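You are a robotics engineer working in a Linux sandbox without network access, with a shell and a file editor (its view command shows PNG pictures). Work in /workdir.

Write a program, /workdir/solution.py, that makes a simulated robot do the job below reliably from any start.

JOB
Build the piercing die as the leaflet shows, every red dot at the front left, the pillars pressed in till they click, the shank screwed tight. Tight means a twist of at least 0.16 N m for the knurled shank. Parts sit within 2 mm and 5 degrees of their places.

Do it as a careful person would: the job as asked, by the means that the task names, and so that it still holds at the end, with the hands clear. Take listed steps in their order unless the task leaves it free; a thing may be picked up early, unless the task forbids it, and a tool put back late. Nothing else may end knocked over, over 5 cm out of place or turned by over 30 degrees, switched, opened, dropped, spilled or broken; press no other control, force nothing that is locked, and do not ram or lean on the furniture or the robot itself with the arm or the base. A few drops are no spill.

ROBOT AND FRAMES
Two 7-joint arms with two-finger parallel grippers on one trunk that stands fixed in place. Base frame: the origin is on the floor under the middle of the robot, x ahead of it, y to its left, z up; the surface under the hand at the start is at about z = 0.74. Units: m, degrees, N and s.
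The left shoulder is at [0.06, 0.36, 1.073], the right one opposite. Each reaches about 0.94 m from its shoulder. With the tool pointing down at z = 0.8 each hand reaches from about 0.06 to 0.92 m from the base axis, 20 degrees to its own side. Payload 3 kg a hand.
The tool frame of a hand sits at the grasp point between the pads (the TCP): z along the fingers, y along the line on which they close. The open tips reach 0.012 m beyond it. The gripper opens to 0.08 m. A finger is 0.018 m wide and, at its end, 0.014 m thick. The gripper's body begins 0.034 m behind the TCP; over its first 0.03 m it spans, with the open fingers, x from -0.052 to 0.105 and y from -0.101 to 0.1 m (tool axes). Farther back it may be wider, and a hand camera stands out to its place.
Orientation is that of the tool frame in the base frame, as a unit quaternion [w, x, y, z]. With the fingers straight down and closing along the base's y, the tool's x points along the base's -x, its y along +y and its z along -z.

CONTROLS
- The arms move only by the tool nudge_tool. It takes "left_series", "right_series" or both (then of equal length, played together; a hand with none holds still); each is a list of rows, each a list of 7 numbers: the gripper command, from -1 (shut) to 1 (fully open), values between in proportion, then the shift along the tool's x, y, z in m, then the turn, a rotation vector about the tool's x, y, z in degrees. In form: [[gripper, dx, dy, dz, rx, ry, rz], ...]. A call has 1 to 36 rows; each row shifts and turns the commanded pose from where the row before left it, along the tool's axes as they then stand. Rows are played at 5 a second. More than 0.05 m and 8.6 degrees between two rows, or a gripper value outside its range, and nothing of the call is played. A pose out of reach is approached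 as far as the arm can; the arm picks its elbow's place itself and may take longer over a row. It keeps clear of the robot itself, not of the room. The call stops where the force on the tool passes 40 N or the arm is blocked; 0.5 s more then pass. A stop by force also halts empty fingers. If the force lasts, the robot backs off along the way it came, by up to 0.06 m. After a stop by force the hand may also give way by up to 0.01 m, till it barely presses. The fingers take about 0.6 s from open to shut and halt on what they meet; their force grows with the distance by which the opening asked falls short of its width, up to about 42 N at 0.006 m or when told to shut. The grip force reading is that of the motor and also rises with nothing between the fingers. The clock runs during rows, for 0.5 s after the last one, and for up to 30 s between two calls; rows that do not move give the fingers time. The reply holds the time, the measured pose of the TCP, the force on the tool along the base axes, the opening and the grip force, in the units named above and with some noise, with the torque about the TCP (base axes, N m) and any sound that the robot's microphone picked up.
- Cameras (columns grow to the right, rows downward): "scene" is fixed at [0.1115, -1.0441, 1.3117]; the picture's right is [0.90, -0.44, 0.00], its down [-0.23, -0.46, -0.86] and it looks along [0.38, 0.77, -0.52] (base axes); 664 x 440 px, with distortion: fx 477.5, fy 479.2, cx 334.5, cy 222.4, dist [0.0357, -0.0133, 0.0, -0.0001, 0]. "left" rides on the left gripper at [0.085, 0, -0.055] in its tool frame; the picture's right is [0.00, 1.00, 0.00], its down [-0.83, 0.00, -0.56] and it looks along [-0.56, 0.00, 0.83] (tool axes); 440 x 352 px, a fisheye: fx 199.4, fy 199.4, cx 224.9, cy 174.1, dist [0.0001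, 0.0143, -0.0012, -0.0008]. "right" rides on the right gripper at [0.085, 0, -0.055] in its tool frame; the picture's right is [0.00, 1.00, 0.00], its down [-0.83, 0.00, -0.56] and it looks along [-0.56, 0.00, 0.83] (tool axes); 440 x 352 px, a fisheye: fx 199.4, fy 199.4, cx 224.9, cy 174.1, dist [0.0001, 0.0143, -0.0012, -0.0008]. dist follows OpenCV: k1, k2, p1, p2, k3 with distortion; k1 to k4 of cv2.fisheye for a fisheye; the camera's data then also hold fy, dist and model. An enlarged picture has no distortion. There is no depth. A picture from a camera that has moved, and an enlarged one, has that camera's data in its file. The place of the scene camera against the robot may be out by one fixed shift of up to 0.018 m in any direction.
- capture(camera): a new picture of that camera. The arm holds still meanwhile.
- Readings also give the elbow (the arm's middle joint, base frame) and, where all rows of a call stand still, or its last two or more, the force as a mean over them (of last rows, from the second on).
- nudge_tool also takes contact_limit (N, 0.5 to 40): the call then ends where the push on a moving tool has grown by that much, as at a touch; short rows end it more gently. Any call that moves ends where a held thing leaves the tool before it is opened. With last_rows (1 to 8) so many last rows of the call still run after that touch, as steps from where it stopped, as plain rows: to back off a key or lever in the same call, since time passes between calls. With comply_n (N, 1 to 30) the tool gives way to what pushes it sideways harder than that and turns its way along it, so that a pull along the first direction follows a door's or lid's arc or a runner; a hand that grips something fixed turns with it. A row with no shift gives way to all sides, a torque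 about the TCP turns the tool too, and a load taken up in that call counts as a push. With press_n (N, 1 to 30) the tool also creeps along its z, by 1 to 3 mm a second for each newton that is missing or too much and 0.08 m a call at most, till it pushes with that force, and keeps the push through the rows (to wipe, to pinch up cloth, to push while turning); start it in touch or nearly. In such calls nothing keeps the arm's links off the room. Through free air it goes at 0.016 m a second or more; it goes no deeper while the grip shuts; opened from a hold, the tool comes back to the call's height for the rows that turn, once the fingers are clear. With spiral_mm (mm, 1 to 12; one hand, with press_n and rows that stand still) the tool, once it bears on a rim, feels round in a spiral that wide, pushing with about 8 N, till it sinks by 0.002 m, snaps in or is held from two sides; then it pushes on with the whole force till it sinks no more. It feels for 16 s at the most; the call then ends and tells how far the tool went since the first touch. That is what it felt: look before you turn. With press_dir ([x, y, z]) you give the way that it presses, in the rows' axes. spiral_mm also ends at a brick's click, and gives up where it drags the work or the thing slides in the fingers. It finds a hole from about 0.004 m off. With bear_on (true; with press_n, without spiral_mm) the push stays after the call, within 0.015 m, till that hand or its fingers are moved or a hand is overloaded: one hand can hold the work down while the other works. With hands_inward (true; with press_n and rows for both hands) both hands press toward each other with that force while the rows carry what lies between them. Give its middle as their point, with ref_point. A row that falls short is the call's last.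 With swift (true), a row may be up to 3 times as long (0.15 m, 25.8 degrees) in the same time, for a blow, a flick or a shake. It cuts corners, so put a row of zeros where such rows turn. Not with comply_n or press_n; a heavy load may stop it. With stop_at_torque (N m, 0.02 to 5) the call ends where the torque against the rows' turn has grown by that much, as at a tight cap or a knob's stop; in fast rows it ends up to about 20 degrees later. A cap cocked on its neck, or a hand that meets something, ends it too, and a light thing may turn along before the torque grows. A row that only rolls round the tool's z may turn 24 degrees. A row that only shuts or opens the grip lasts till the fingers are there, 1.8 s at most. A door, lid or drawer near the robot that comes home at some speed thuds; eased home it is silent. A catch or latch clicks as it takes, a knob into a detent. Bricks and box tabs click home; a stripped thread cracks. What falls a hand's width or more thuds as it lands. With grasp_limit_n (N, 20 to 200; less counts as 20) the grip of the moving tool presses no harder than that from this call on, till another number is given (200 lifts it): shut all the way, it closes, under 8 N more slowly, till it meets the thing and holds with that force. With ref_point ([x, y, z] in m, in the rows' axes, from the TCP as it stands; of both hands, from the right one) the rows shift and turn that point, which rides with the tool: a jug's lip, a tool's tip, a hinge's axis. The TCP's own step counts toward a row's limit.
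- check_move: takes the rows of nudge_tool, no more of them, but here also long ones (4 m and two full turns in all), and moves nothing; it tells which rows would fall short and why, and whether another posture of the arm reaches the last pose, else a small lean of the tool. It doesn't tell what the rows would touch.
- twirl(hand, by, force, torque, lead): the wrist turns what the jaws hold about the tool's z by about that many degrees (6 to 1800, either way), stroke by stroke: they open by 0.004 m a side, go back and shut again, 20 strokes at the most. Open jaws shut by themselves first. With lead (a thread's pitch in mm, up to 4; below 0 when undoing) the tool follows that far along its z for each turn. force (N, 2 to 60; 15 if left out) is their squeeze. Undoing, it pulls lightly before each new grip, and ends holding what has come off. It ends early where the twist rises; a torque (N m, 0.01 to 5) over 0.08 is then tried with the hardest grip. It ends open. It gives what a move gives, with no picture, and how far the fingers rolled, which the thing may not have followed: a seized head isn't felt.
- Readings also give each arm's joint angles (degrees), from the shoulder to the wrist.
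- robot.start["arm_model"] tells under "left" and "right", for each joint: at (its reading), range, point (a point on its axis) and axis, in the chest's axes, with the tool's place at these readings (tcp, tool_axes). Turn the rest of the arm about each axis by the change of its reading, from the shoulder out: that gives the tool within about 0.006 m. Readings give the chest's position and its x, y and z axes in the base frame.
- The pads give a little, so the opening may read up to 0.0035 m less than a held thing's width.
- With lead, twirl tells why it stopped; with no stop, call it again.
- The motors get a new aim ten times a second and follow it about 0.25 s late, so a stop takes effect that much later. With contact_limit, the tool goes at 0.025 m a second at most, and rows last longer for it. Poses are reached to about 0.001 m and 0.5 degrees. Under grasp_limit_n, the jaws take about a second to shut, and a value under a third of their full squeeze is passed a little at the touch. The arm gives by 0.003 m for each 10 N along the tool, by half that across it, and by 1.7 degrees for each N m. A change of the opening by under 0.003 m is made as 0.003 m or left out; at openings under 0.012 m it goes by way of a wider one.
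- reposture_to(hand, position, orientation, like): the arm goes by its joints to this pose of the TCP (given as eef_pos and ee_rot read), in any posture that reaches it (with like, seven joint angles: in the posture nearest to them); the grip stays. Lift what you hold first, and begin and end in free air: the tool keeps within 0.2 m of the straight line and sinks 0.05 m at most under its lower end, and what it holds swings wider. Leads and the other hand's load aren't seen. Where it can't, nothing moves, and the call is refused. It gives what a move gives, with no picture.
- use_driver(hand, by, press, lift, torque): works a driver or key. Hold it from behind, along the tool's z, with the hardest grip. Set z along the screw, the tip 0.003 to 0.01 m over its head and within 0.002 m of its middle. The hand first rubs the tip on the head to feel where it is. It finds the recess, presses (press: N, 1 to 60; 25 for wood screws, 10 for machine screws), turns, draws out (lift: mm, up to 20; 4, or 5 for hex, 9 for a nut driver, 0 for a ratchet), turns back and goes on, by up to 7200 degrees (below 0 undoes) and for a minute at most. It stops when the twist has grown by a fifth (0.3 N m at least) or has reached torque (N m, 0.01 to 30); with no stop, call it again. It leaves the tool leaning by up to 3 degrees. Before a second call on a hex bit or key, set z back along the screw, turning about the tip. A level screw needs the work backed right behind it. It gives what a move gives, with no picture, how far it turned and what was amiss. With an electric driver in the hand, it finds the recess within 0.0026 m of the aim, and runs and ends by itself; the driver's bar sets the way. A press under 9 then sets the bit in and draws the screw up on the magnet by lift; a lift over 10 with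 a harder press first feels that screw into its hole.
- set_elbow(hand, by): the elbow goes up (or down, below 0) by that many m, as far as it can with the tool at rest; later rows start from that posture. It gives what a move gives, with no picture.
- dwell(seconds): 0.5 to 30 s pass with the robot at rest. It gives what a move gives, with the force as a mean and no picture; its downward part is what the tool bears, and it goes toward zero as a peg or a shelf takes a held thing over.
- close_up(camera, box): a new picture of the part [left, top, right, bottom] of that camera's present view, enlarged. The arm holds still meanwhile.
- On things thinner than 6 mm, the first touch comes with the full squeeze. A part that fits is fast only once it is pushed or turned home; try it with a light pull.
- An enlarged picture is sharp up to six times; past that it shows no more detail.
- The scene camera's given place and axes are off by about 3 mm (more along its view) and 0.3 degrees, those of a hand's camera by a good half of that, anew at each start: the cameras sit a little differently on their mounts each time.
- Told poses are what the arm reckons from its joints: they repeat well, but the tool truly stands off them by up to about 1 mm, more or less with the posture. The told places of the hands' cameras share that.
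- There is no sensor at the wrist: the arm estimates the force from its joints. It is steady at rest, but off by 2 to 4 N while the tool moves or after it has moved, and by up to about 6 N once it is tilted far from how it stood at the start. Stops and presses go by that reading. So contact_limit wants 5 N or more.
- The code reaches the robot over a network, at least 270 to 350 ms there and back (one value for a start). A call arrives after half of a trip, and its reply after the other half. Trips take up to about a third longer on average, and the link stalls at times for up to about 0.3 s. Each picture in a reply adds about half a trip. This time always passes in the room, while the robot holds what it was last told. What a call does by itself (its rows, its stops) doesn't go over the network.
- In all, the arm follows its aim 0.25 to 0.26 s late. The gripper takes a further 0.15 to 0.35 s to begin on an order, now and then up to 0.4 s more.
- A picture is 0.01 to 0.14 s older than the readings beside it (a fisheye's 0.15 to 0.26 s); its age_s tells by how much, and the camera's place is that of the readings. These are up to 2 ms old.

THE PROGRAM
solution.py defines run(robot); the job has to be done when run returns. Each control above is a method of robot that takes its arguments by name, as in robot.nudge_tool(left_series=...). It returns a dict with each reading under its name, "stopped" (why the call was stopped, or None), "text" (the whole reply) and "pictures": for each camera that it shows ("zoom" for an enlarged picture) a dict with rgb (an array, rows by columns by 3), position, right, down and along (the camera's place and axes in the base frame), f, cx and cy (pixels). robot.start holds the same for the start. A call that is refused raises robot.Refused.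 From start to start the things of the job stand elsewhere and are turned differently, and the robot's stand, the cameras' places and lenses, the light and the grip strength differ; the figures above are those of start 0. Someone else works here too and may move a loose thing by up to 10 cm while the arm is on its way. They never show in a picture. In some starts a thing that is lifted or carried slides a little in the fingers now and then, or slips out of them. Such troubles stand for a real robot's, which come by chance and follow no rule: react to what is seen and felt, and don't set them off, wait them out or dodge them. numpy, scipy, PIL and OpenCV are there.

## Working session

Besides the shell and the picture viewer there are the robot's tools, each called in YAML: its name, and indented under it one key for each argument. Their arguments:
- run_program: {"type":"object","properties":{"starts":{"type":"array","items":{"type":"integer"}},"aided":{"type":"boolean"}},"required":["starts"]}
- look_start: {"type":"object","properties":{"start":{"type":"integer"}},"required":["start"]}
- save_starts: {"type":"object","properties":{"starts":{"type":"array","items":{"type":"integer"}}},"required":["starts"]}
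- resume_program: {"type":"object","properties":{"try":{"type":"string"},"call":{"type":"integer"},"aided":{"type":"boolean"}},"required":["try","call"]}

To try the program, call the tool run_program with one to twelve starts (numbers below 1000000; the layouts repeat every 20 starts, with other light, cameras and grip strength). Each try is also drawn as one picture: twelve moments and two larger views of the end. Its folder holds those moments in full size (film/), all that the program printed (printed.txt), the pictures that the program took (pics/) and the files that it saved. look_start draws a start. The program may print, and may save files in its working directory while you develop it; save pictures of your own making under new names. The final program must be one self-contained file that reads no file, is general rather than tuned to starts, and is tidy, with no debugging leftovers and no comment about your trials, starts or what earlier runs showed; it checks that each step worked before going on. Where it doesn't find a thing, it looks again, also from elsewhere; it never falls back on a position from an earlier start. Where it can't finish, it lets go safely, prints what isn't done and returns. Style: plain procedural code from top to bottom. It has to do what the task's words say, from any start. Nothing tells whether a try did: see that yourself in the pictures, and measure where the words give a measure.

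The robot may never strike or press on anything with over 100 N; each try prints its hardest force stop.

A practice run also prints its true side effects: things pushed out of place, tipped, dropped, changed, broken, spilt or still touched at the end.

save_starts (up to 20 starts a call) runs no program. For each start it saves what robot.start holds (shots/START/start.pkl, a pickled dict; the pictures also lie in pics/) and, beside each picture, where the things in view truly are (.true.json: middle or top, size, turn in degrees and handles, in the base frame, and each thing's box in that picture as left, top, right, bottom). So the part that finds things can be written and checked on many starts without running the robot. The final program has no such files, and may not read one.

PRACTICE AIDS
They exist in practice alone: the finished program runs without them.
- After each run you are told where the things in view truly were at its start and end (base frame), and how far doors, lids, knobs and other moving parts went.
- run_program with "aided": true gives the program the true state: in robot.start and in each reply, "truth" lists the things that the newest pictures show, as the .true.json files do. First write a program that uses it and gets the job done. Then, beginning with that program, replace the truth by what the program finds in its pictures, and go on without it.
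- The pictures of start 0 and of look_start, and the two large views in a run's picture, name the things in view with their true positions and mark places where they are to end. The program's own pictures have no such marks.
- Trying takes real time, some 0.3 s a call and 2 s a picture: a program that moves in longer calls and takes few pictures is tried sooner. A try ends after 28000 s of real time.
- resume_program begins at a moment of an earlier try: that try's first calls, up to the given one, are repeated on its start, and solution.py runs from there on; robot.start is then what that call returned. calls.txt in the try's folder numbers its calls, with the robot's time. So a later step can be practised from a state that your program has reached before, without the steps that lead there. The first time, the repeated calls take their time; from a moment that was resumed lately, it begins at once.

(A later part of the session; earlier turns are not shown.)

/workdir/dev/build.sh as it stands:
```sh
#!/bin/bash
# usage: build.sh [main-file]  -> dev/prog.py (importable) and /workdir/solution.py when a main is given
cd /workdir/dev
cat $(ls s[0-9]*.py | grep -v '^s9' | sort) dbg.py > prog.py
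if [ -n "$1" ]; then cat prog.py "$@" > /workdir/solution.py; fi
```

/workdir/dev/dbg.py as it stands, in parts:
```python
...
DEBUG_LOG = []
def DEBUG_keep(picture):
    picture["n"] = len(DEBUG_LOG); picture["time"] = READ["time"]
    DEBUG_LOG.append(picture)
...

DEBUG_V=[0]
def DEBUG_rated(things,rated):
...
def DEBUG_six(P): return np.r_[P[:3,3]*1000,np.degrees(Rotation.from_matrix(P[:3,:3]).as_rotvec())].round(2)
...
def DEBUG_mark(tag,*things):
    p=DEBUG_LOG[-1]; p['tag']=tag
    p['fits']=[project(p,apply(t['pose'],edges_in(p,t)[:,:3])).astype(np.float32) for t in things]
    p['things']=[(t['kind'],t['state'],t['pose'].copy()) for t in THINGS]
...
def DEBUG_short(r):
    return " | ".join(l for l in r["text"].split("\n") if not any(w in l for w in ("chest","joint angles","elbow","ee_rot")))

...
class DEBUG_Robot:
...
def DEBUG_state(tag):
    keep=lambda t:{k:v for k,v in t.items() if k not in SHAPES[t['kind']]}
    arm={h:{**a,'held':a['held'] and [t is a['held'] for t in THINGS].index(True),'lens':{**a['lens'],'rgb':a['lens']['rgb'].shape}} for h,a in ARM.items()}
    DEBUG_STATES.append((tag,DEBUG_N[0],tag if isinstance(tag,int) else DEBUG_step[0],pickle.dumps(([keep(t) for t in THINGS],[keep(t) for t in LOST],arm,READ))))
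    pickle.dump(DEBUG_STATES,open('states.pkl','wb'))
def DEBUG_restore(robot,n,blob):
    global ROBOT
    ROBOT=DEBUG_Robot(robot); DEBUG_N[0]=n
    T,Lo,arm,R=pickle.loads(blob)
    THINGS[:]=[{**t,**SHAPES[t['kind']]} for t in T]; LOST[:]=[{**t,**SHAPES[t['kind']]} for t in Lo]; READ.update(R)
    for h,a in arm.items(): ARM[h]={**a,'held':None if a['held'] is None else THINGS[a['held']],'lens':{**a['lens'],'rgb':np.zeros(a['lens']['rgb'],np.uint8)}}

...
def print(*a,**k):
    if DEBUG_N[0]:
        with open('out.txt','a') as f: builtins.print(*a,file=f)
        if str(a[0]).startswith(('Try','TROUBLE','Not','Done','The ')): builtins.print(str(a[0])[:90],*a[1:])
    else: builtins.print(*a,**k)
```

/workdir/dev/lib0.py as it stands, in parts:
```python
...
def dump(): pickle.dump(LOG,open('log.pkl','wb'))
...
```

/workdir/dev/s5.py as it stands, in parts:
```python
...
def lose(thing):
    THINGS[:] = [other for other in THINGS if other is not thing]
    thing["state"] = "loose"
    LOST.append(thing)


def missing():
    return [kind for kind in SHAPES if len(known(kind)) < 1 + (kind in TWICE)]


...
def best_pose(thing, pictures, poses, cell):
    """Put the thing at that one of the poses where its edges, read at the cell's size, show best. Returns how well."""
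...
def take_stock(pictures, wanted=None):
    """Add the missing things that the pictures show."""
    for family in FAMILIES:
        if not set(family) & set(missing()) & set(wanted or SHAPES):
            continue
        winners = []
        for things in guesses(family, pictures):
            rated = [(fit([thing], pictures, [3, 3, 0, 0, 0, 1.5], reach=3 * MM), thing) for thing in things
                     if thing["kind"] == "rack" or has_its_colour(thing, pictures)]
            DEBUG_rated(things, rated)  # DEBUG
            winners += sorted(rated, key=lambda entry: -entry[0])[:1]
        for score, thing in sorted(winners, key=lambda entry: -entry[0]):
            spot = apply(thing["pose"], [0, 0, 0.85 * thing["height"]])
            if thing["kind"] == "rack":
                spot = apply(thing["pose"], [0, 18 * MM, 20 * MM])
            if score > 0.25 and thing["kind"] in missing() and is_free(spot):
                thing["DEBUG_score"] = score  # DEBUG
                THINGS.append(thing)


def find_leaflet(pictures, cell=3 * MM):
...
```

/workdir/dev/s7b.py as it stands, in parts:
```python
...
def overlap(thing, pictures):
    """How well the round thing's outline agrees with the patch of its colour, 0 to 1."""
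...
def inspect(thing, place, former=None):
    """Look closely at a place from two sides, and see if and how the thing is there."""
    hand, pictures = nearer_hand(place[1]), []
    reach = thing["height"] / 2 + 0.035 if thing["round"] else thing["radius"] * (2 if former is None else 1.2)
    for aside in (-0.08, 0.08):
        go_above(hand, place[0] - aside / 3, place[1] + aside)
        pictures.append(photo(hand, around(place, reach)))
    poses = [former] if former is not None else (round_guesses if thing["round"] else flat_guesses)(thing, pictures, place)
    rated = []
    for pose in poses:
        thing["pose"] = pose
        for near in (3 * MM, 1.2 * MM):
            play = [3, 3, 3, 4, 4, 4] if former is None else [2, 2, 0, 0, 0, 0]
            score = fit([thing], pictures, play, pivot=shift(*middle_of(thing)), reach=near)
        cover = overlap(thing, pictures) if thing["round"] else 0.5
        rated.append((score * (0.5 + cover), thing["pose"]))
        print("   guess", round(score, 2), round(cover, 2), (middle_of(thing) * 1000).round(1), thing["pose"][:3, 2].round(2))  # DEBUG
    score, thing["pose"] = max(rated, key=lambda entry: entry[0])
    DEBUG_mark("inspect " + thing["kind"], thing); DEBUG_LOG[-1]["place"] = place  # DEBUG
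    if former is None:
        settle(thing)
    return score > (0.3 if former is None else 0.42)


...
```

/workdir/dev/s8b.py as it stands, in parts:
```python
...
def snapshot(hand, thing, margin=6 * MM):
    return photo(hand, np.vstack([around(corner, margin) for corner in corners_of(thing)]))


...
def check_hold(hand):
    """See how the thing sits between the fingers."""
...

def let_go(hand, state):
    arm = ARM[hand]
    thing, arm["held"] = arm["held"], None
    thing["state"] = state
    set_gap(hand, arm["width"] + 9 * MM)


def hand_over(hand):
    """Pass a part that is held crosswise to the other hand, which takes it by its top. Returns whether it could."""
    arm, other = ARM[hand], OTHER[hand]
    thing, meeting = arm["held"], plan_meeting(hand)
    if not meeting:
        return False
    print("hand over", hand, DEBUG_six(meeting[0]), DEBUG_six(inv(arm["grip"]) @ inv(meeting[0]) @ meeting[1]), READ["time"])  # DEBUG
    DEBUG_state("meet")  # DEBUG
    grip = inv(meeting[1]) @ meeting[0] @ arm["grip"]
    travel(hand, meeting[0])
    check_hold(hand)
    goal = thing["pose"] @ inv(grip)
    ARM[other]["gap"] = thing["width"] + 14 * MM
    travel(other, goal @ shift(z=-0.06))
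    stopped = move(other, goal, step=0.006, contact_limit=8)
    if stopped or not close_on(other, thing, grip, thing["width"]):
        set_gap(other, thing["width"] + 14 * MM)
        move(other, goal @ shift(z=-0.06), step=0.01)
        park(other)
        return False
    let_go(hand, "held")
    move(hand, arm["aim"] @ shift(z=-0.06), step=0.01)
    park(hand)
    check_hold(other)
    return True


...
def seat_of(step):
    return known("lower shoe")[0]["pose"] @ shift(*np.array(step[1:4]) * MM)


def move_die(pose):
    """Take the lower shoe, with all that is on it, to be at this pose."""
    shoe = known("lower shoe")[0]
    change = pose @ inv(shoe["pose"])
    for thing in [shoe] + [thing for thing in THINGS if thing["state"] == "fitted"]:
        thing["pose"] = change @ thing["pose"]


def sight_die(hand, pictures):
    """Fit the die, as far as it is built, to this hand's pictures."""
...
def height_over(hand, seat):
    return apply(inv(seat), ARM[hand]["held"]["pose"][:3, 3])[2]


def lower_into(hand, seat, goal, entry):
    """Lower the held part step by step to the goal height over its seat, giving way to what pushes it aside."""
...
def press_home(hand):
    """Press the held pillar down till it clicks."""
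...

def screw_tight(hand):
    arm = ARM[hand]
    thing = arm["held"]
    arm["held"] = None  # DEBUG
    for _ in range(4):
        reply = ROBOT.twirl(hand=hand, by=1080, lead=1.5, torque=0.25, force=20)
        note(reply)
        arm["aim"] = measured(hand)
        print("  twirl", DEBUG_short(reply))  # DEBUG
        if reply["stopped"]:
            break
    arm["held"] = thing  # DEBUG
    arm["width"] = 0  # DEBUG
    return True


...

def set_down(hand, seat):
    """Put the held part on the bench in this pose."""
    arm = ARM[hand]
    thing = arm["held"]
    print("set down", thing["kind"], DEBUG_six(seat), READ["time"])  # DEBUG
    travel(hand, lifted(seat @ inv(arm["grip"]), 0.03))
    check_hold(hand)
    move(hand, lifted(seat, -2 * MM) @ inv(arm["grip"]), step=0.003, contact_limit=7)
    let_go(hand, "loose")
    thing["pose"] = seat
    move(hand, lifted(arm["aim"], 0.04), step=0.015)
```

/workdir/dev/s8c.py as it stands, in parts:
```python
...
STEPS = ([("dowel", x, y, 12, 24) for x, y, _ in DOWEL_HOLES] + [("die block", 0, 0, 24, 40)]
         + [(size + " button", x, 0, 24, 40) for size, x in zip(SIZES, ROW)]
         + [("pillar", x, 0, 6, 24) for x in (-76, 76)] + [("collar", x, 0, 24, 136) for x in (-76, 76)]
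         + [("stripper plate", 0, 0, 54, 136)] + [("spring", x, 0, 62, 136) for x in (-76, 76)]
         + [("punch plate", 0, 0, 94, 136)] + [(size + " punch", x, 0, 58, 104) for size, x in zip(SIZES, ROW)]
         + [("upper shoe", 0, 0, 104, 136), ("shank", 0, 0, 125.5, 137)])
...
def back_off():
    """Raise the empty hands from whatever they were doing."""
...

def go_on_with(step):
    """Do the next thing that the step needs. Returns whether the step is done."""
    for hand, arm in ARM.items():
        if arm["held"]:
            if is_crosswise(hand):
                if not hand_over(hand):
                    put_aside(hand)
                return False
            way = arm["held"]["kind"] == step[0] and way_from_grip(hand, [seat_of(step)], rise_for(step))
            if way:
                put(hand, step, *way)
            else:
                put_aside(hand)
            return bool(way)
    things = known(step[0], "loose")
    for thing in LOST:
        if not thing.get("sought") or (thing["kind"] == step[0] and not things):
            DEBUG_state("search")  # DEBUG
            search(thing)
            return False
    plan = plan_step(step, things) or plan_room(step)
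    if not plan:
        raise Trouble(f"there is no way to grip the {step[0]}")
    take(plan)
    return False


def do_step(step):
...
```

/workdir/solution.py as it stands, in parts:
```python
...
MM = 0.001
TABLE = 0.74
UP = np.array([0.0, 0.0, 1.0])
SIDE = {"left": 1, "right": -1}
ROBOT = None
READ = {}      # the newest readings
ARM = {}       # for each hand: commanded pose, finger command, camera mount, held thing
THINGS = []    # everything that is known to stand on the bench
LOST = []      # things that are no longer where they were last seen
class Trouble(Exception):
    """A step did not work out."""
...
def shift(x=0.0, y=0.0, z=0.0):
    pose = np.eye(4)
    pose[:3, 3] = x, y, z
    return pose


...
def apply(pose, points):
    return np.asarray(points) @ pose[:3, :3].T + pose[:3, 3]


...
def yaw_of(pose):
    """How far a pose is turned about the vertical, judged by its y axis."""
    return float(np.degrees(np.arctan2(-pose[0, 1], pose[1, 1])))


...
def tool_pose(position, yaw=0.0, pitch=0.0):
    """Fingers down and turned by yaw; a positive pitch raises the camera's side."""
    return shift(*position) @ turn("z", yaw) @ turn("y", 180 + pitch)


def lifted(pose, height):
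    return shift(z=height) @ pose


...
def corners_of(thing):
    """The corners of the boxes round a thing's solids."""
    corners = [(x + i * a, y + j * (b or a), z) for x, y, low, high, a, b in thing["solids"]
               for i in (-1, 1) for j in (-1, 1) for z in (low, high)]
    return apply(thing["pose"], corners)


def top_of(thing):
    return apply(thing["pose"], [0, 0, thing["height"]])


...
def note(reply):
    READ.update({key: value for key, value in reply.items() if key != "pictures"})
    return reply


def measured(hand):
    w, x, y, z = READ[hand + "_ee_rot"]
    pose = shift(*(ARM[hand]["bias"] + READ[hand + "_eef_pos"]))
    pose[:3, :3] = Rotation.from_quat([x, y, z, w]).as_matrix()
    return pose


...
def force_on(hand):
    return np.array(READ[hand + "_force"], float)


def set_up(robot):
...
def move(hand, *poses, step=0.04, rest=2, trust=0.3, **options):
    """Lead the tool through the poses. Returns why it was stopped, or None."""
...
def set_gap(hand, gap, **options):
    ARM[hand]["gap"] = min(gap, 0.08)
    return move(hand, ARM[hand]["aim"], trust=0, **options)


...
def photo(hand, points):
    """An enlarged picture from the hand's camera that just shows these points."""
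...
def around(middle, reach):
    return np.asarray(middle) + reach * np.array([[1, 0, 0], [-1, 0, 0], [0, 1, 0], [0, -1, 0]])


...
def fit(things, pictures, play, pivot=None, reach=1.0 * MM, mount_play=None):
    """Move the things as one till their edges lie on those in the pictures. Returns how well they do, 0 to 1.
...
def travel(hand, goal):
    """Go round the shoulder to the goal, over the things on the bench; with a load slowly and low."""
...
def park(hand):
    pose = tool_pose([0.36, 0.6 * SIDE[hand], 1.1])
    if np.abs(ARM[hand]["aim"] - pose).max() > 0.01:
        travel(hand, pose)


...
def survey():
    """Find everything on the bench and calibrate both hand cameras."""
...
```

```bash
cd /workdir/runs/021_start5 && sed -n 162,182p out.txt | cut -c1-220; grep twirl out.txt | cut -c400-800; grep -n -B3 -A6 "upper shoe slipped" out.txt | cut -c1-220; tail -5 calls.txt; grep -n -i twirl calls.txt; cd ..; grep -h "left the tool" 02*/moves.txt | cut -c1-200
```

```text
   in 13.5 [0.8 0.3 1.9] [ 0.2  0.2 13.4]
   in 12.3 [0.5 0.5 1.4] [ 0.2  0.  12.8]
   in 11.1 [0.8 0.3 1. ] [ 0.2  0.7 11.1]
   in 5.1 [ 0.2 -0.4  1. ] [0.1 0.3 4.9]
   in -0.9 [-0.5 -1.5  5.2] [0.1 0.7 0.8]
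   in -0.9 [ 0.  -1.3  5.3] [-0.   0.6  0.8]
   in -0.9 [ 0.  -1.2  5.3] [-0.   0.6  0.8]
   end -1.5 [-0.8 -1.4  7.1] [-0.2  0.5  0.8]
  went True
      568.9 right {'press_n': 30, 'press_dir': [0.13986615146861128, 0.0024827933926370007, 0.9901673067771591]} err [0.8 0.6 1.4] [-0.2 -0.5 -0.1] F [-8.7, -3.5, 28.8] T [0.2, 0.02, 0.2] w 0.018  {'heard': 'snap'}
  click True [ 1.99  0.6  -0.07]
  after 0.59 [-0.07 -0.09 -0.3 ]
('pillar', 76, 0, 6, 24) right cost 1.9 grip [  0.    0.  112.5] pitch -16 yaws 30 0 spare 9.000000000000002 fall 0.0 t=576 pic 114
  hover 0.64 [-0.36 -1.65 -0.    0.    0.   -0.  ]
  near 0.6 [-0.49 -1.64  0.1   0.    0.   -0.  ]
  hold 0.61 [-0.37 -0.1  -0.26  0.03 -0.03 -0.01] 0.0178
  hold 0.62 [-0.01 -0.01  0.03 -0.02  0.02  0.01] 0.0178
  die 0.71 [-0.25  0.16 -0.15  0.    0.   -0.06]
  hold 0.62 [-0.02  0.02  0.02 -0.    0.07  0.  ] 0.0178
  die 0.58 [-0.05  0.15 -0.13  0.    0.   -0.02]
   in 19.5 [0. 0. 0.] [-0.7  0.  19.8]
orce: 0.1 | fingers rolled: 1030.0 | strokes: 7
 | fingers rolled: 388.0 | strokes: 5 | stopped: the twist at the wrist rose to the torque asked for
446-  near 0.53 [ 0.62 -0.42 -2.07  0.    0.    0.25]
447-  hold 0.47 [-0.19 -0.11  0.42 -0.01  0.05 -0.2 ] 0.054
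448-      1386.0 right {} err [ -34.1 -237.9  -86.8] [0.1 0.1 6. ] F [-1.7, -0.7, -0.6] T [0.31, -0.05, -0.02] w 0.0 stopped in row 6 (right hand): the held thing left the tool; {}
449:Trying again, as the upper shoe slipped out of the right hand.
450-   at 1386.0 pic 213 [array([ 640.3 , -478.82,  819.21,   -0.05,   -0.15,  -95.8 ])]
451-  search [] [('upper shoe', array([ 638.21, -486.73,  740.  ,   -0.  ,   -0.  ,  -94.79]))]
452-('upper shoe', 0, 0, 104, 136) right cost 6.9 grip [ 0.   0.  24.1] pitch 8 yaws -95 -90 spare 5.5 fall 0.0 t=1397 pic 215
453-  hover 0.59 [-0.62 -0.53 -1.89  0.    0.    0.03]
454-  near 0.56 [-0.67 -0.41 -2.1   0.    0.    0.03]
455-  hold 0.5 [ 0.06 -0.12 -0.07 -0.03 -0.12 -0.11] 0.0539
762 1649.0 s close_up
763 1651.1 s nudge_tool
764 1651.8 s close_up
765 1654.1 s nudge_tool
766 1655.9 s nudge_tool
758:758 1595.5 s twirl
759:759 1644.2 s twirl
630.1 right {} err [-11.1 133.8 -52.2] [ -0.1   0.  -12.4] F [0.9, -0.1, -0.4] T [-0.01, -0.13, -0.03] w 0.0 stopped in row 9 (right hand): the held thing left the tool; {}
839.1 left {} err [ 86.2 287.9 -85.5] [ -3.1   0.5 -11.7] F [0.0, -0.6, -0.8] T [-0.01, 0.02, 0.1] w 0.0 stopped in row 5 (left hand): the held thing left the tool;  {}
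176.3 right {} err [-0.1 -0.4  0.3] [ 0.2  0.2 -0.4] F [-1.5, -2.8, -1.7] T [0.42, -0.19, 0.39] w 0.0 stopped in row 10 (right hand): the held thing left the tool {}
749.3 right {} err [ -52.1  441.2 -117.5] [ 0.1 -0.3 71.9] F [-0.5, 0.8, 0.4] T [-0.11, -0.22, 0.01] w 0.0 stopped in row 7 (right hand): the held thing left the tool; {}
927.6 right {} err [ -87.2 -152.1  -95.4] [ 0.3  0.1 12.2] F [-0.6, -0.3, -1.1] T [-0.03, -0.22, 0.06] w 0.0 stopped in row 6 (right hand): the held thing left the tool; {}
490.1 right {} err [-0.1  0.  -0.1] [-0.3  0.  -0. ] F [-1.4, 0.3, -0.6] T [0.17, -0.23, 0.05] w 0.0 stopped in row 6 (right hand): the held thing left the tool; {}
1386.0 right {} err [ -34.1 -237.9  -86.8] [0.1 0.1 6. ] F [-1.7, -0.7, -0.6] T [0.31, -0.05, -0.02] w 0.0 stopped in row 6 (right hand): the held thing left the tool; {}
```

```bash
cd /workdir/dev && python3 - <<'E'
import re
s=open('s8b.py').read()
a=s.index('def screw_tight'); b=s.index('def set_down')
new='''def twirl(hand, degrees, torque):
    """Turn the shank, which the open fingers then let go of. Returns why that ended, or an empty text."""
    reply = note(ROBOT.twirl(hand=hand, by=degrees, lead=1.5 * np.sign(degrees), torque=torque, force=20))
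    ARM[hand].update(aim=measured(hand), gap=READ[hand + "_width"], held=None)
    print("  twirl", DEBUG_short(reply).split("right_grip_force")[-1], DEBUG_six(measured(hand))[:3], force_on(hand))  # DEBUG
    return reply["stopped"] or ""


def screw_tight(hand):
    """Turn the shank in till the twist is well over what is asked. Returns whether it got there."""
    for _ in range(4):
        stopped = twirl(hand, 1080, 0.25)
        if stopped:
            return "torque asked" in stopped
    return False


def insert(hand, step, seat, fall):
    """Bring the held part to its seat in the die and let go of it."""
    arm = ARM[hand]
    thing, spin, entry = arm["held"], inv(seat_of(step)) @ seat, (step[4] - step[3]) * MM
    print("put", step, hand, round(yaw_of(seat @ inv(arm["grip"]))), fall, READ["time"], len(DEBUG_LOG))  # DEBUG
    move_die(arm["shoe"])
    travel(hand, lifted(seat_of(step) @ spin @ inv(arm["grip"]), entry + 22 * MM))
    pictures = []
    for height in (6 * MM, None):
        check_hold(hand)
        pictures.append(photo(hand, around(lifted(seat_of(step), entry)[:3, 3], 0.05 if thing["round"] else 0.12)))
        sight_die(hand, pictures)
        if height:
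            move(hand, lifted(seat_of(step) @ spin @ inv(arm["grip"]), entry + height), step=0.01)
    seat = seat_of(step) @ spin
    DEBUG_state("seat")  # DEBUG
    arm["heard"] = ""
    went = lower_into(hand, seat, 6 * MM if thing["kind"] == "shank" else fall or -1.5 * MM, entry)
    if not went and height_over(hand, seat) > entry - 5 * MM:
        move(hand, lifted(seat, entry + 8 * MM) @ inv(arm["grip"]), step=0.003)
        raise Trouble(f"the {thing['kind']} did not go in")
    if thing["kind"] == "pillar":
        thing["fast"] = press_home(hand)
        print("  click", thing["fast"], DEBUG_six(inv(seat) @ thing["pose"])[:3])  # DEBUG
    if thing["kind"] == "shank":
        DEBUG_state("screw")  # DEBUG
        thing["fast"] = screw_tight(hand)
    else:
        let_go(hand)


def height_seen(hand, thing, seat, entry):
    """Rise from the part and see how far over its seat it stands. None if it does not show there."""
    pictures, thing["pose"] = [], seat
    for rise in (0.03, 0.05):
        move(hand, lifted(ARM[hand]["aim"], rise), step=rise / 3)
        pictures.append(snapshot(hand, thing, 10 * MM))
        ARM[hand]["gap"] = max(ARM[hand]["gap"], min(thing["width"] + 10 * MM, 0.08))
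    best_pose(thing, pictures, np.array([lifted(seat, z) for z in np.arange(-6 * MM, entry + 4 * MM, 0.5 * MM)]), 1 * MM)
    score = fit([thing], pictures, [1, 1, 3, 0, 0, 0 if thing["round"] else 1], reach=1.0 * MM)
    print("  after", thing["kind"], round(score, 2), DEBUG_six(inv(seat) @ thing["pose"])[:3])  # DEBUG
    DEBUG_mark("after", thing)  # DEBUG
    return thing["pose"][2, 3] - seat[2, 3] if score > 0.22 else None


def tamp(hand, thing, seat):
    """Push the part down with the finger tips. Returns how far over its seat it then stands."""
    arm = ARM[hand]
    tip = np.array([9 * np.clip(-10 * arm["aim"][2, 0], -1, 1), 0, 12]) * MM
    top = apply(seat, [0, 0, thing["solids"][:, 3].max()])
    goal = shift(*(top - apply(arm["aim"], tip))) @ arm["aim"]
    set_gap(hand, 0.0)
    move(hand, lifted(goal, max(thing["pose"][2, 3] - seat[2, 3], 0) + 10 * MM), step=0.01, contact_limit=10)
    move(hand, lifted(goal, -8 * MM), step=0.002, contact_limit=12)
    height = apply(measured(hand), tip)[2] - top[2]
    if thing["kind"] == "pillar" and abs(height) < 4 * MM:
        thing["fast"] = press_home(hand)
    print("  tamp", round(height / MM, 1), thing.get("fast"))  # DEBUG
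    move(hand, lifted(arm["aim"], 0.03), step=0.01)
    return height


def screw_on(hand, thing, seat, entry):
    """Take hold of the shank where it stands in the boss and turn it on. Returns how far over its seat it ends."""
    arm = ARM[hand]
    arm["gap"] = thing["width"] + 16 * MM
    goal = tool_pose(top_of(thing) - 16 * MM * UP, yaw_of(arm["aim"]))
    if not move(hand, lifted(goal, 0.04)) and not move(hand, goal, step=0.005, contact_limit=9):
        if thing.get("fast"):
            twirl(hand, -540, 1.0)
        thing["fast"] = screw_tight(hand)
    return height_seen(hand, thing, seat, entry)


def put(hand, step, seat, fall):
    """Fit the held part, then see, and if in doubt feel, that it is home."""
    thing, entry, slipped = ARM[hand]["held"], (step[4] - step[3]) * MM, False
    spin, thing["fast"] = inv(seat_of(step)) @ seat, False
    try:
        insert(hand, step, seat, fall)
    except Trouble:
        if ARM[hand]["held"] or norm(thing["pose"][:2, 3] - seat[:2, 3]) > 0.02:
            raise
        slipped = True
        regain(thing)
    thing["state"], seat = "fitted", seat_of(step) @ spin
    height = height_seen(hand, thing, seat, entry)
    on_pillar = thing["kind"] in ("collar", "spring")
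    for felt in (False, True, True):
        fast = thing["fast"] or thing["kind"] not in ("pillar", "shank")
        if height is None or height < -7 * MM:
            thing["pose"] = seat
            lose(thing)
            raise Trouble(f"the {thing['kind']} is not in its place")
        if fast and abs(height) < (7 * MM if on_pillar else 2.2 * MM) and (felt or on_pillar or not slipped):
            thing["pose"] = seat
            return
        if not on_pillar:
            height = screw_on(hand, thing, seat, entry) if thing["kind"] == "shank" else tamp(hand, thing, seat)
    thing.update(state="loose", pose=lifted(seat, height or 0))
    raise Trouble(f"the {thing['kind']} did not go home")


'''
s=s[:a]+new+s[b:]
s=s.replace('''def let_go(hand, state):
    arm = ARM[hand]
    thing, arm["held"] = arm["held"], None
    thing["state"] = state
    set_gap''','''def let_go(hand):
    arm = ARM[hand]
    arm["held"] = None
    set_gap''').replace('let_go(hand, "held")','let_go(hand)').replace('''    let_go(hand, "loose")
    thing["pose"] = seat''','''    let_go(hand)
    thing.update(state="loose", pose=seat)''')
open('s8b.py','w').write(s)
s=open('s5.py').read()
s=s.replace('''def missing():''','''def regain(thing):
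    LOST[:] = [other for other in LOST if other is not thing]
    THINGS.append(thing)


def missing():''')
open('s5.py','w').write(s)
s=open('s7b.py').read()
s=s.replace('''        THINGS.append(thing)
        LOST[:] = [other for other in LOST if other is not thing]
''','''        regain(thing)
''').replace('''cover = overlap(thing, pictures) if thing["round"] else 0.5''','''cover = overlap(thing, pictures) if thing["round"] and former is None else 0.5''').replace("(0.3 if former is None else 0.42)","(0.3 if former is None else 0.38)")
open('s7b.py','w').write(s)
s=open('dbg.py').read()
a=s.index('def DEBUG_keep'); b=s.index('DEBUG_V=')
s=s[:a]+'''def DEBUG_light(p):
    if "jpg" in p: return p
    q = {k: v for k, v in p.items() if k in ("f", "centre", "told", "pose", "tool", "hand", "width", "n", "time", "tag", "things", "fits", "place")}
    q["jpg"] = cv2.imencode(".jpg", p["rgb"][..., ::-1], [cv2.IMWRITE_JPEG_QUALITY, 97, cv2.IMWRITE_JPEG_SAMPLING_FACTOR, cv2.IMWRITE_JPEG_SAMPLING_FACTOR_444])[1]
    return q
def DEBUG_keep(picture):
    picture["n"] = len(DEBUG_LOG); picture["time"] = READ["time"]
    picture["things"]=[(t['kind'],t['state'],t['pose'].copy()) for t in THINGS]
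    if DEBUG_LOG: DEBUG_LOG[-1]=DEBUG_light(DEBUG_LOG[-1])
    DEBUG_LOG.append(picture)
def DEBUG_dump():
    pickle.dump([DEBUG_light(p) for p in DEBUG_LOG], open("log.pkl", "wb"))

'''+s[b:]
open('dbg.py','w').write(s)
E
cat >> s8c.py <<'E'


def leave():
    """Put down what a hand still holds and take both hands away from the work."""
    for hand, arm in ARM.items():
        for action in (put_aside, drop_gently):
            try:
                if arm["held"]:
                    action(hand)
            except Trouble as trouble:
                print(f"While letting go: {trouble}.")
    back_off()
    for hand in SIDE:
        try:
            park(hand)
        except Trouble as trouble:
            print(f"While withdrawing: {trouble}.")
E
python3 - <<'E'
s=open('/workdir/dev/s8c.py').read()
s=s.replace('''def go_on_with''','''def drop_gently(hand):
    """Lower the held part till it touches what is under it, and let go."""
    arm = ARM[hand]
    height = corners_of(arm["held"])[:, 2].min() - TABLE
    move(hand, lifted(arm["aim"], -height), step=0.005, contact_limit=7)
    arm["held"]["state"] = "loose"
    let_go(hand)


def go_on_with''')
open('/workdir/dev/s8c.py','w').write(s)
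E
cat > m_a.py <<'E'
def run(robot):
    set_up(DEBUG_Robot(robot))
    try:
        survey()
        for step in STEPS: do_step(step)
        print("Done", READ["time"])
    except Trouble as e: print("TROUBLE",e)
    finally:
        DEBUG_dump()
    leave()
E
cat > m_r.py <<'E'
def run(robot):
    DEBUG_restore(robot,*RES)
    try:
        for step in STEPS[FIRST:]: do_step(step)
        print("Done", READ["time"])
    except Trouble as e: print("TROUBLE",e)
    finally:
        DEBUG_dump()
    leave()
E
./build.sh m_a.py && python3 -m pyflakes /workdir/solution.py 2>&1 | head; (while true; do echo $(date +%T) $(free -m | sed -n 2p) $(ps -eo rss,pcpu,comm --sort=-rss | sed -n 2,5p | tr '\n' ' '); sleep 30; done > /tmp/mem.txt 2>&1 &)
```

```text
python3.13: No module named pyflakes
```

run_program:
  starts: [101,118,106]

```text
start 101: the program ran to its end; ended at 1449 s after 700 calls; force stops 0; side effects: none; picture: runs/022_start101/film.png
truly, at the start (base frame, m): dowel middle [0.615, 0.063, 0.775], turned -90.0 degrees; stop collar middle [0.7, -0.015, 0.755], turned -149.0 degrees; pillar spring middle [0.702, -0.68, 0.756], turned 122.0 degrees; dowel middle [0.615, 0.017, 0.775], turned -90.0 degrees; stop collar middle [0.612, 0.343, 0.755], turned 58.0 degrees; pillar spring middle [0.791, -0.474, 0.756], turned 80.0 degrees; small die button middle [0.473, -0.171, 0.753], turned 93.0 degrees; small punch middle [0.681, -0.062, 0.768], turned -172.0 degrees; medium die button middle [0.369, -0.497, 0.753], turned 87.0 degrees; medium punch middle [0.676, -0.155, 0.768], turned -177.0 degrees; large die button middle [0.45, -0.215, 0.753], turned -49.0 degrees; large punch middle [0.367, -0.446, 0.768], turned 114.0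 degrees; die block middle [0.546, 0.038, 0.748], turned 93.0 degrees; stripper plate middle [0.415, -0.034, 0.744], turned -98.0 degrees; punch plate middle [0.425, -0.463, 0.745], turned -92.0 degrees; upper die shoe middle [0.51, -0.426, 0.756], turned -98.0 degrees
truly, at the end (base frame, m): dowel middle [0.586, -0.236, 0.766], turned -16.0 degrees; stop collar middle [0.575, -0.114, 0.779], turned -165.0 degrees; pillar spring middle [0.574, -0.114, 0.818], turned -178.0 degrees; dowel middle [0.56, -0.146, 0.766], turned -90.0 degrees; stop collar middle [0.575, -0.266, 0.779], turned 2.0 degrees; pillar spring middle [0.574, -0.267, 0.818], turned 63.0 degrees; small die button middle [0.574, -0.166, 0.777], turned 78.0 degrees; small punch middle [0.575, -0.166, 0.825], turned -126.0 degrees; medium punch middle [0.575, -0.19, 0.825], turned 107.0 degrees; large die button middle [0.575, -0.215, 0.777], turned 26.0 degrees; large punch middle [0.575, -0.215, 0.825], turned -142.0 degrees; die block middle [0.575, -0.19, 0.772], turned -90.0 degrees; stripper plate middle [0.575, -0.19, 0.798], turned -90.0 degrees; punch plate middle [0.575, -0.19, 0.839], turned -90.0 degrees; upper die shoe middle [0.575, -0.19, 0.86], turned -90.0 degrees; guide pillar middle [0.575, -0.266, 0.811], turned -120.0 degrees
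Done 1439.5

start 118: the program ran to its end; ended at 1462 s after 737 calls; force stops 0; side effects: none; picture: runs/022_start118/film.png
truly, at the start (base frame, m): dowel middle [0.615, 0.013, 0.775], turned -90.0 degrees; stop collar middle [0.432, -0.189, 0.755], turned 16.0 degrees; pillar spring middle [0.401, -0.693, 0.756], turned -170.0 degrees; dowel middle [0.615, -0.033, 0.775], turned -90.0 degrees; stop collar middle [0.692, -0.104, 0.755], turned -106.0 degrees; pillar spring middle [0.413, -0.577, 0.756], turned 97.0 degrees; small die button middle [0.513, -0.064, 0.753], turned 13.0 degrees; small punch middle [0.678, -0.382, 0.768], turned 72.0 degrees; medium die button middle [0.427, -0.251, 0.753], turned 109.0 degrees; medium punch middle [0.736, -0.699, 0.768], turned -131.0 degrees; large die button middle [0.349, -0.356, 0.753], turned 118.0 degrees; large punch middle [0.659, -0.267, 0.768], turned 161.0 degrees; die block middle [0.801, 0.091, 0.748], turned -109.0 degrees; stripper plate middle [0.481, 0.12, 0.744], turned 81.0 degrees; punch plate middle [0.405, -0.403, 0.745], turned 90.0 degrees; upper die shoe middle [0.518, -0.482, 0.756], turned -91.0 degrees
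truly, at the end (base frame, m): dowel middle [0.586, -0.286, 0.766], turned -15.0 degrees; stop collar middle [0.575, -0.316, 0.779], turned -15.0 degrees; pillar spring middle [0.574, -0.164, 0.818], turned -110.0 degrees; dowel middle [0.56, -0.196, 0.766], turned -108.0 degrees; stop collar middle [0.575, -0.164, 0.779], turned -106.0 degrees; pillar spring middle [0.574, -0.316, 0.818], turned 127.0 degrees; small die button middle [0.575, -0.215, 0.777], turned -2.0 degrees; small punch middle [0.575, -0.216, 0.826], turned 116.0 degrees; medium die button middle [0.575, -0.24, 0.777], turned 154.0 degrees; medium punch middle [0.466, 0.06, 0.768], turned -82.0 degrees; large die button middle [0.575, -0.264, 0.777], turned -150.0 degrees; large punch middle [0.659, -0.267, 0.768], turned 161.0 degrees; die block middle [0.575, -0.239, 0.772], turned -90.0 degrees; stripper plate middle [0.576, -0.24, 0.798], turned -90.0 degrees; punch plate middle [0.575, -0.24, 0.839], turned -90.0 degrees; upper die shoe middle [0.518, -0.482, 0.756], turned -91.0 degrees
Trying again, as the large button slipped out of the left hand.
Trying again, as the large button slipped out of the right hand.
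Trying again, as the stripper plate slipped out of the right hand.
Trying again, as the medium punch slipped out of the right hand.
Trying again, as the left hand was stopped on its way: it fell short.
Trying again, as the left hand was stopped on its way: it fell short.
Trying again, as the left hand was stopped on its way: it fell short.
Trying again, as the left hand was stopped on its way: it fell short.
Trying again, as the left hand was stopped on its way: it fell short.
Trying again, as the left hand was stopped on its way: it fell short.
TROUBLE the medium punch could not be brought to its place

start 106: the program ran to its end; ended at 1424 s after 716 calls; force stops 0; side effects: none; picture: runs/022_start106/film.png
truly, at the start (base frame, m): dowel middle [0.565, -0.037, 0.775], turned -90.0 degrees; stop collar middle [0.426, -0.267, 0.755], turned 137.0 degrees; pillar spring middle [0.36, -0.346, 0.756], turned 151.0 degrees; dowel middle [0.565, -0.083, 0.775], turned -90.0 degrees; stop collar middle [0.652, 0.136, 0.755], turned 143.0 degrees; pillar spring middle [0.644, -0.72, 0.756], turned -135.0 degrees; small die button middle [0.314, -0.255, 0.753], turned -104.0 degrees; small punch middle [0.512, -0.675, 0.768], turned 32.0 degrees; medium die button middle [0.612, -0.508, 0.753], turned -85.0 degrees; medium punch middle [0.629, -0.783, 0.768], turned 102.0 degrees; large die button middle [0.342, -0.033, 0.753], turned 130.0 degrees; large punch middle [0.354, -0.747, 0.768], turned 29.0 degrees; die block middle [0.451, -0.095, 0.748], turned -16.0 degrees; stripper plate middle [0.399, 0.066, 0.744], turned 154.0 degrees; punch plate middle [0.377, -0.604, 0.745], turned 86.0 degrees; upper die shoe middle [0.474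, -0.541, 0.756], turned -99.0 degrees
truly, at the end (base frame, m): dowel middle [0.537, -0.336, 0.766], turned -29.0 degrees; stop collar middle [0.525, -0.214, 0.779], turned 138.0 degrees; pillar spring middle [0.525, -0.366, 0.818], turned 152.0 degrees; dowel middle [0.51, -0.246, 0.766], turned -105.0 degrees; stop collar middle [0.526, -0.366, 0.779], turned 68.0 degrees; pillar spring middle [0.525, -0.214, 0.818], turned -45.0 degrees; small die button middle [0.525, -0.266, 0.777], turned -89.0 degrees; small punch middle [0.525, -0.266, 0.825], turned 93.0 degrees; medium die button middle [0.526, -0.29, 0.777], turned 5.0 degrees; medium punch middle [0.525, -0.29, 0.825], turned -138.0 degrees; large die button middle [0.526, -0.315, 0.777], turned 6.0 degrees; die block middle [0.526, -0.29, 0.772], turned -90.0 degrees; stripper plate middle [0.525, -0.29, 0.798], turned -90.0 degrees; punch plate middle [0.525, -0.29, 0.839], turned -90.0 degrees; upper die shoe middle [0.525, -0.29, 0.86], turned -90.0 degrees; guide pillar middle [0.525, -0.214, 0.811], turned -120.0 degrees
Trying again, as the large button is not where it was.
Done 1416.5
```

```bash
cd /workdir/runs; tail -4 /tmp/mem.txt; grep -v "^   in\|  hold\|  die\|  look\|neighbour\|   end" 022_start118/out.txt | cut -c1-230 | sed -n '12,140p'
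```

```text
05:57:57 Mem: 3984 793 3073 13 345 3191 317752 8.1 python3.13 217356 8.6 python3.13 17852 1.7 python3.13 15700 0.3 python3.13
05:58:27 Mem: 3984 636 3223 13 352 3348 317752 7.9 python3.13 17852 1.7 python3.13 15700 0.3 python3.13 15640 0.3 python3.13
05:58:57 Mem: 3984 365 3505 13 340 3618 17852 1.6 python3.13 15700 0.3 python3.13 15120 0.4 process_api 3984 0.0 ps
05:59:27 Mem: 3984 376 3486 13 349 3608 17852 1.6 python3.13 14380 0.4 process_api 3984 0.0 ps 3536 0.0 bash
  after die block 0.63 [-0.64  0.41  0.24]
take small button right cost 0.6 grip [ 0.  0. 20.] pitch -0 yaw 30 gap 32 t=333 pic 69
put ('small button', -24, 0, 24, 40) right 15 0.01 361.7 73
  after small button 0.53 [ 0.68 -0.12 -1.01]
take medium button right cost 1.7 grip [ 0.   0.  20.1] pitch 8 yaw 45 gap 35 t=388 pic 79
put ('medium button', 0, 0, 24, 40) right 90 0.01 405.6 83
  after medium button 0.71 [-0.42  0.13  0.54]
take large button left cost 4.3 grip [ 0.   0.  20.5] pitch -16 yaw -15 gap 38 t=433 pic 89
put ('large button', 25, 0, 24, 40) left -75 0.01 467.0 93
      470.6 left {} err [-111.9  -55.6  -37.8] [ -7.2   3.4 -29.8] F [-2.9, 0.4, -0.5] T [-0.01, -0.26, 0.16] w 0.0 stopped in row 11 (left hand): the held thing left the tool; {}
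Trying again, as the large button slipped out of the left hand.
   at 470.6 pic 93 [array([ 461.54, -320.19,  764.21,    1.04,    3.5 ,  -44.75])]
   guess 0.23 0.68 [ 452.7 -341.7  750.4] [0.06 0.   1.  ]
   guess 0.45 0.9 [ 449.8 -339.5  750.6] [-0.99  0.11  0.03]
   guess 0.45 0.9 [ 449.8 -339.5  750.5] [-0.99  0.11  0.03]
   guess 0.47 0.91 [ 449.3 -339.6  751.3] [ 0.99 -0.11  0.02]
   guess 0.32 0.59 [ 445.7 -342.8  748.4] [ 0.11  0.98 -0.17]
   guess 0.47 0.91 [ 449.5 -339.4  749.9] [ 0.99 -0.12  0.  ]
  search large button True [ 436.6  -337.92  750.      5.25   89.89   -5.25]
take large button right cost 0.7 grip [-3.8  0.   2. ] pitch -90 yaw 173 gap 38 t=495 pic 97
hand over right [ 474.79  -70.    820.   -100.84  100.84   41.77] [  0.   0.  29. 180.  -0.  -0.] 517.1
      525.0 right {} err [  5.3 -21.4  -5.5] [ 1.6  3.4 -6.6] F [-0.3, -1.1, 0.4] T [-0.11, -0.18, -0.05] w 0.0 stopped in row 31 (right hand): the held thing left the tool {}
Trying again, as the large button slipped out of the right hand.
   at 525.0 pic 101 [array([480.41, -90.65, 810.15, -42.97,  32.19,  85.22])]
   guess 0.28 0.73 [ 505.4 -178.3  753.3] [ 0.03 -0.09  1.  ]
   guess 0.36 0.64 [ 507.5 -176.2  757.4] [ 0.96  0.29 -0.02]
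   guess 0.4 0.59 [ 502.  -179.   752.3] [0.96 0.28 0.03]
   guess 0.52 0.86 [ 503.8 -174.4  751.7] [-0.29  0.96 -0.01]
   guess 0.36 0.66 [ 506.  -174.1  756.9] [ 1.    0.   -0.03]
   guess 0.43 0.65 [ 508. -176.  757.] [-0.96 -0.29  0.02]
  search large button True [ 507.49 -186.81  750.    -81.34   60.61   81.34]
take large button right cost 15.1 grip [-5.2 -6.  13. ] pitch -0 yaw 17 gap 32 t=541 pic 105
set down large button [ 505.71 -647.5   750.     72.24   67.33  -72.24] 560.7
      574.3 right {'contact_limit': 7} err [ 0.8 -0.1  2. ] [-0.1 -0.1 -0. ] F [-0.2, 0.9, -0.2] T [-0.24, -0.17, 0.32] w 0.0256 stopped in row 13 (right hand): F changed by as much as was  {}
take large button right cost 0.1 grip [-3.8  0.   2. ] pitch -90 yaw -94 gap 38 t=578 pic 110
hand over right [ 474.79  -70.    820.   -100.84  100.84   41.77] [ -0.   0.  29. 180.  -0.  -0.] 594.5
set down large button [464.79 -60.47 740.     0.    -0.   135.  ] 627.8
take large button right cost 0.8 grip [ 0.  0. 20.] pitch -0 yaw 30 gap 38 t=641 pic 117
put ('large button', 25, 0, 24, 40) right 90 0.01 666.4 121
  after large button 0.68 [-0.17  0.04  0.01]
take pillar right cost 0.0 grip [  0.   0. 112.] pitch -0 yaw 45 gap 36 t=694 pic 127
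put ('pillar', -76, 0, 6, 24) right 15 0.0 711.8 131
      747.5 right {'press_n': 30, 'press_dir': [-0.004065621038906838, -0.0019229626785670015, 0.9999898864189087]} err [1.2 0.9 2.6] [ 0.3  0.  -0.2] F [-5.1, -3.7, 27.0] T [-0.19, 0.12, 0.14] w 0.0181  {'heard': 'snap'}
  click True [ 1.35 -0.05  1.08]
  after pillar 0.63 [-0.14 -0.05  0.82]
take pillar right cost 0.0 grip [  0.   0. 112.] pitch -0 yaw 45 gap 36 t=754 pic 137
put ('pillar', 76, 0, 6, 24) right 0 0.0 770.8 141
      804.2 right {'press_n': 30, 'press_dir': [-6.16216929258734e-05, -0.004311071320143317, 0.9999907053902238]} err [0.7 0.4 0.7] [0.1 0.1 0.2] F [-9.1, -1.7, 29.0] T [-0.29, -0.02, 0.07] w 0.0181  {'heard': 'snap'}
  click True [ 1.24 -0.14 -0.82]
  after pillar 0.66 [ 0.31 -0.16 -0.34]
take collar right cost 1.9 grip [ 0.  0. 22.] pitch -0 yaw 15 gap 48 t=812 pic 147
put ('collar', -76, 0, 24, 136) right 15 0.06 839.7 150
  after collar 0.58 [-0.23 -0.06  0.14]
take collar right cost 2.1 grip [ 0.  0. 22.] pitch -0 yaw 30 gap 48 t=881 pic 156
put ('collar', 76, 0, 24, 136) right 0 0.06 903.2 159
  after collar 0.62 [ 0.73 -0.34 -1.64]
take stripper plate right cost 3.1 grip [-11.   0.  15.] pitch 16 yaw 81 gap 68 t=945 pic 165
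put ('stripper plate', 0, 0, 54, 136) right -90 0.0 961.5 168
      964.4 right {} err [ -58.2  274.  -116.8] [  32.5   -5.7 -134.6] F [-0.8, 0.9, 0.4] T [-0.3, -0.2, 0.14] w 0.0125 stopped in row 7 (right hand): the held thing left the tool; {}
Trying again, as the stripper plate slipped out of the right hand.
   at 964.4 pic 168 [array([523.87,  54.18, 782.26,  -0.22,  -6.16,  48.56])]
   guess 0.65 0.5 [514.   71.1 745. ] [-0.    0.01  1.  ]
   guess 0.65 0.5 [514.   71.1 745. ] [-0.    0.01  1.  ]
   guess 0.65 0.5 [514.   71.1 745. ] [-0.  0.  1.]
   guess 0.65 0.5 [514.1  70.8 745.7] [0.01 0.   1.  ]
  search stripper plate True [513.96  71.06 740.     0.     0.    58.59]
take stripper plate right cost 3.2 grip [-11.   0.  15.] pitch 16 yaw 59 gap 68 t=998 pic 172
put ('stripper plate', 0, 0, 54, 136) right -90 0.0 1016.0 175
  after stripper plate 0.61 [-0.15  0.6   0.48]
take spring right cost 1.2 grip [ 0.  0. 22.] pitch -0 yaw -45 gap 48 t=1071 pic 181
put ('spring', -76, 0, 62, 136) right 15 0.02 1092.4 184
  after spring 0.36 [ 1.15 -0.1  -2.13]
take spring right cost 1.4 grip [ 0.  0. 22.] pitch -0 yaw -30 gap 48 t=1140 pic 190
put ('spring', 76, 0, 62, 136) right 0 0.018000000000000002 1159.0 194
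  after spring 0.43 [ 1.16 -0.24 -5.33]
take punch plate right cost 2.4 grip [ 0.  0. 13.] pitch -0 yaw -90 gap 68 t=1218 pic 200
put ('punch plate', 0, 0, 94, 136) right 90 0.0 1234.7 204
  after punch plate 0.77 [ 0.5  -0.16  0.05]
take small punch right cost 0.7 grip [ 0.  0. 50.] pitch -0 yaw 0 gap 34 t=1282 pic 210
put ('small punch', -24, 0, 58, 104) right 45 0.01 1300.7 214
  after small punch 0.59 [-0.21  0.26  0.13]
take medium punch right cost 1.0 grip [ 0.  0. 50.] pitch -0 yaw -30 gap 36 t=1337 pic 220
put ('medium punch', 0, 0, 58, 104) right 90 0.01 1354.9 223
      1357.7 right {} err [ 160.5 -365.3 -109.9] [ -0.1   0.1 100.3] F [-0.2, 0.2, 1.2] T [-0.17, -0.27, 0.11] w 0.0 stopped in row 6 (right hand): the held thing left the tool; {}
Trying again, as the medium punch slipped out of the right hand.
   at 1357.7 pic 223 [array([ 734.92, -604.91,  756.12,    0.1 ,   -0.05,  -10.21])]
   guess 0.19 0.46 [ 735.7 -609.7  765.7] [-0.03 -0.03  1.  ]
   guess 0.38 0.85 [ 738.5 -632.8  748.1] [0.15 0.98 0.1 ]
   guess 0.39 0.85 [ 738.5 -632.8  748.1] [0.15 0.98 0.1 ]
   guess 0.38 0.85 [ 738.5 -632.8  748.1] [0.15 0.98 0.1 ]
   guess 0.25 0.55 [ 735.7 -632.5  747.9] [0.02 0.99 0.11]
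   guess 0.22 0.63 [ 738.5 -631.8  748.2] [-0.11 -0.97 -0.23]
  search medium punch True [ 734.3  -660.3   744.01  -58.61   68.28   65.35]
take medium punch right cost 0.3 grip [-7.8  0.  28. ] pitch -90 yaw 81 gap 30 t=1369 pic 227
hand over right [433.83 -70.   820.   -80.06 114.33  33.16] [  0.     0.    52.   177.27  31.26  -0.  ] 1388.2
put ('medium punch', 0, 0, 58, 104) left -175 0.016 1424.3 232
Trying again, as the left hand was stopped on its way: it fell short.
   at 1429.3 pic 232 []
put ('medium punch', 0, 0, 58, 104) left -175 0.016 1429.3 232
Trying again, as the left hand was stopped on its way: it fell short.
   at 1430.9 pic 232 []
put ('medium punch', 0, 0, 58, 104) left -175 0.016 1430.9 232
Trying again, as the left hand was stopped on its way: it fell short.
   at 1432.5 pic 232 []
put ('medium punch', 0, 0, 58, 104) left -175 0.016 1432.5 232
Trying again, as the left hand was stopped on its way: it fell short.
   at 1434.2 pic 232 []
put ('medium punch', 0, 0, 58, 104) left -175 0.016 1434.2 232
Trying again, as the left hand was stopped on its way: it fell short.
   at 1435.8 pic 232 []
put ('medium punch', 0, 0, 58, 104) left -175 0.016 1435.8 232
Trying again, as the left hand was stopped on its way: it fell short.
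   at 1437.4 pic 232 []
TROUBLE the medium punch could not be brought to its place
set down medium punch [464.79  59.53 740.     0.    -0.   120.  ] 1437.4
      1447.6 left {'contact_limit': 7} err [1.5 0.1 2.2] [ 0.2 -0.  -0. ] F [-2.5, 1.5, 0.2] T [-0.14, -0.16, 0.08] w 0.0169 stopped in row 13 (left hand): F changed by as much as was a {}
```

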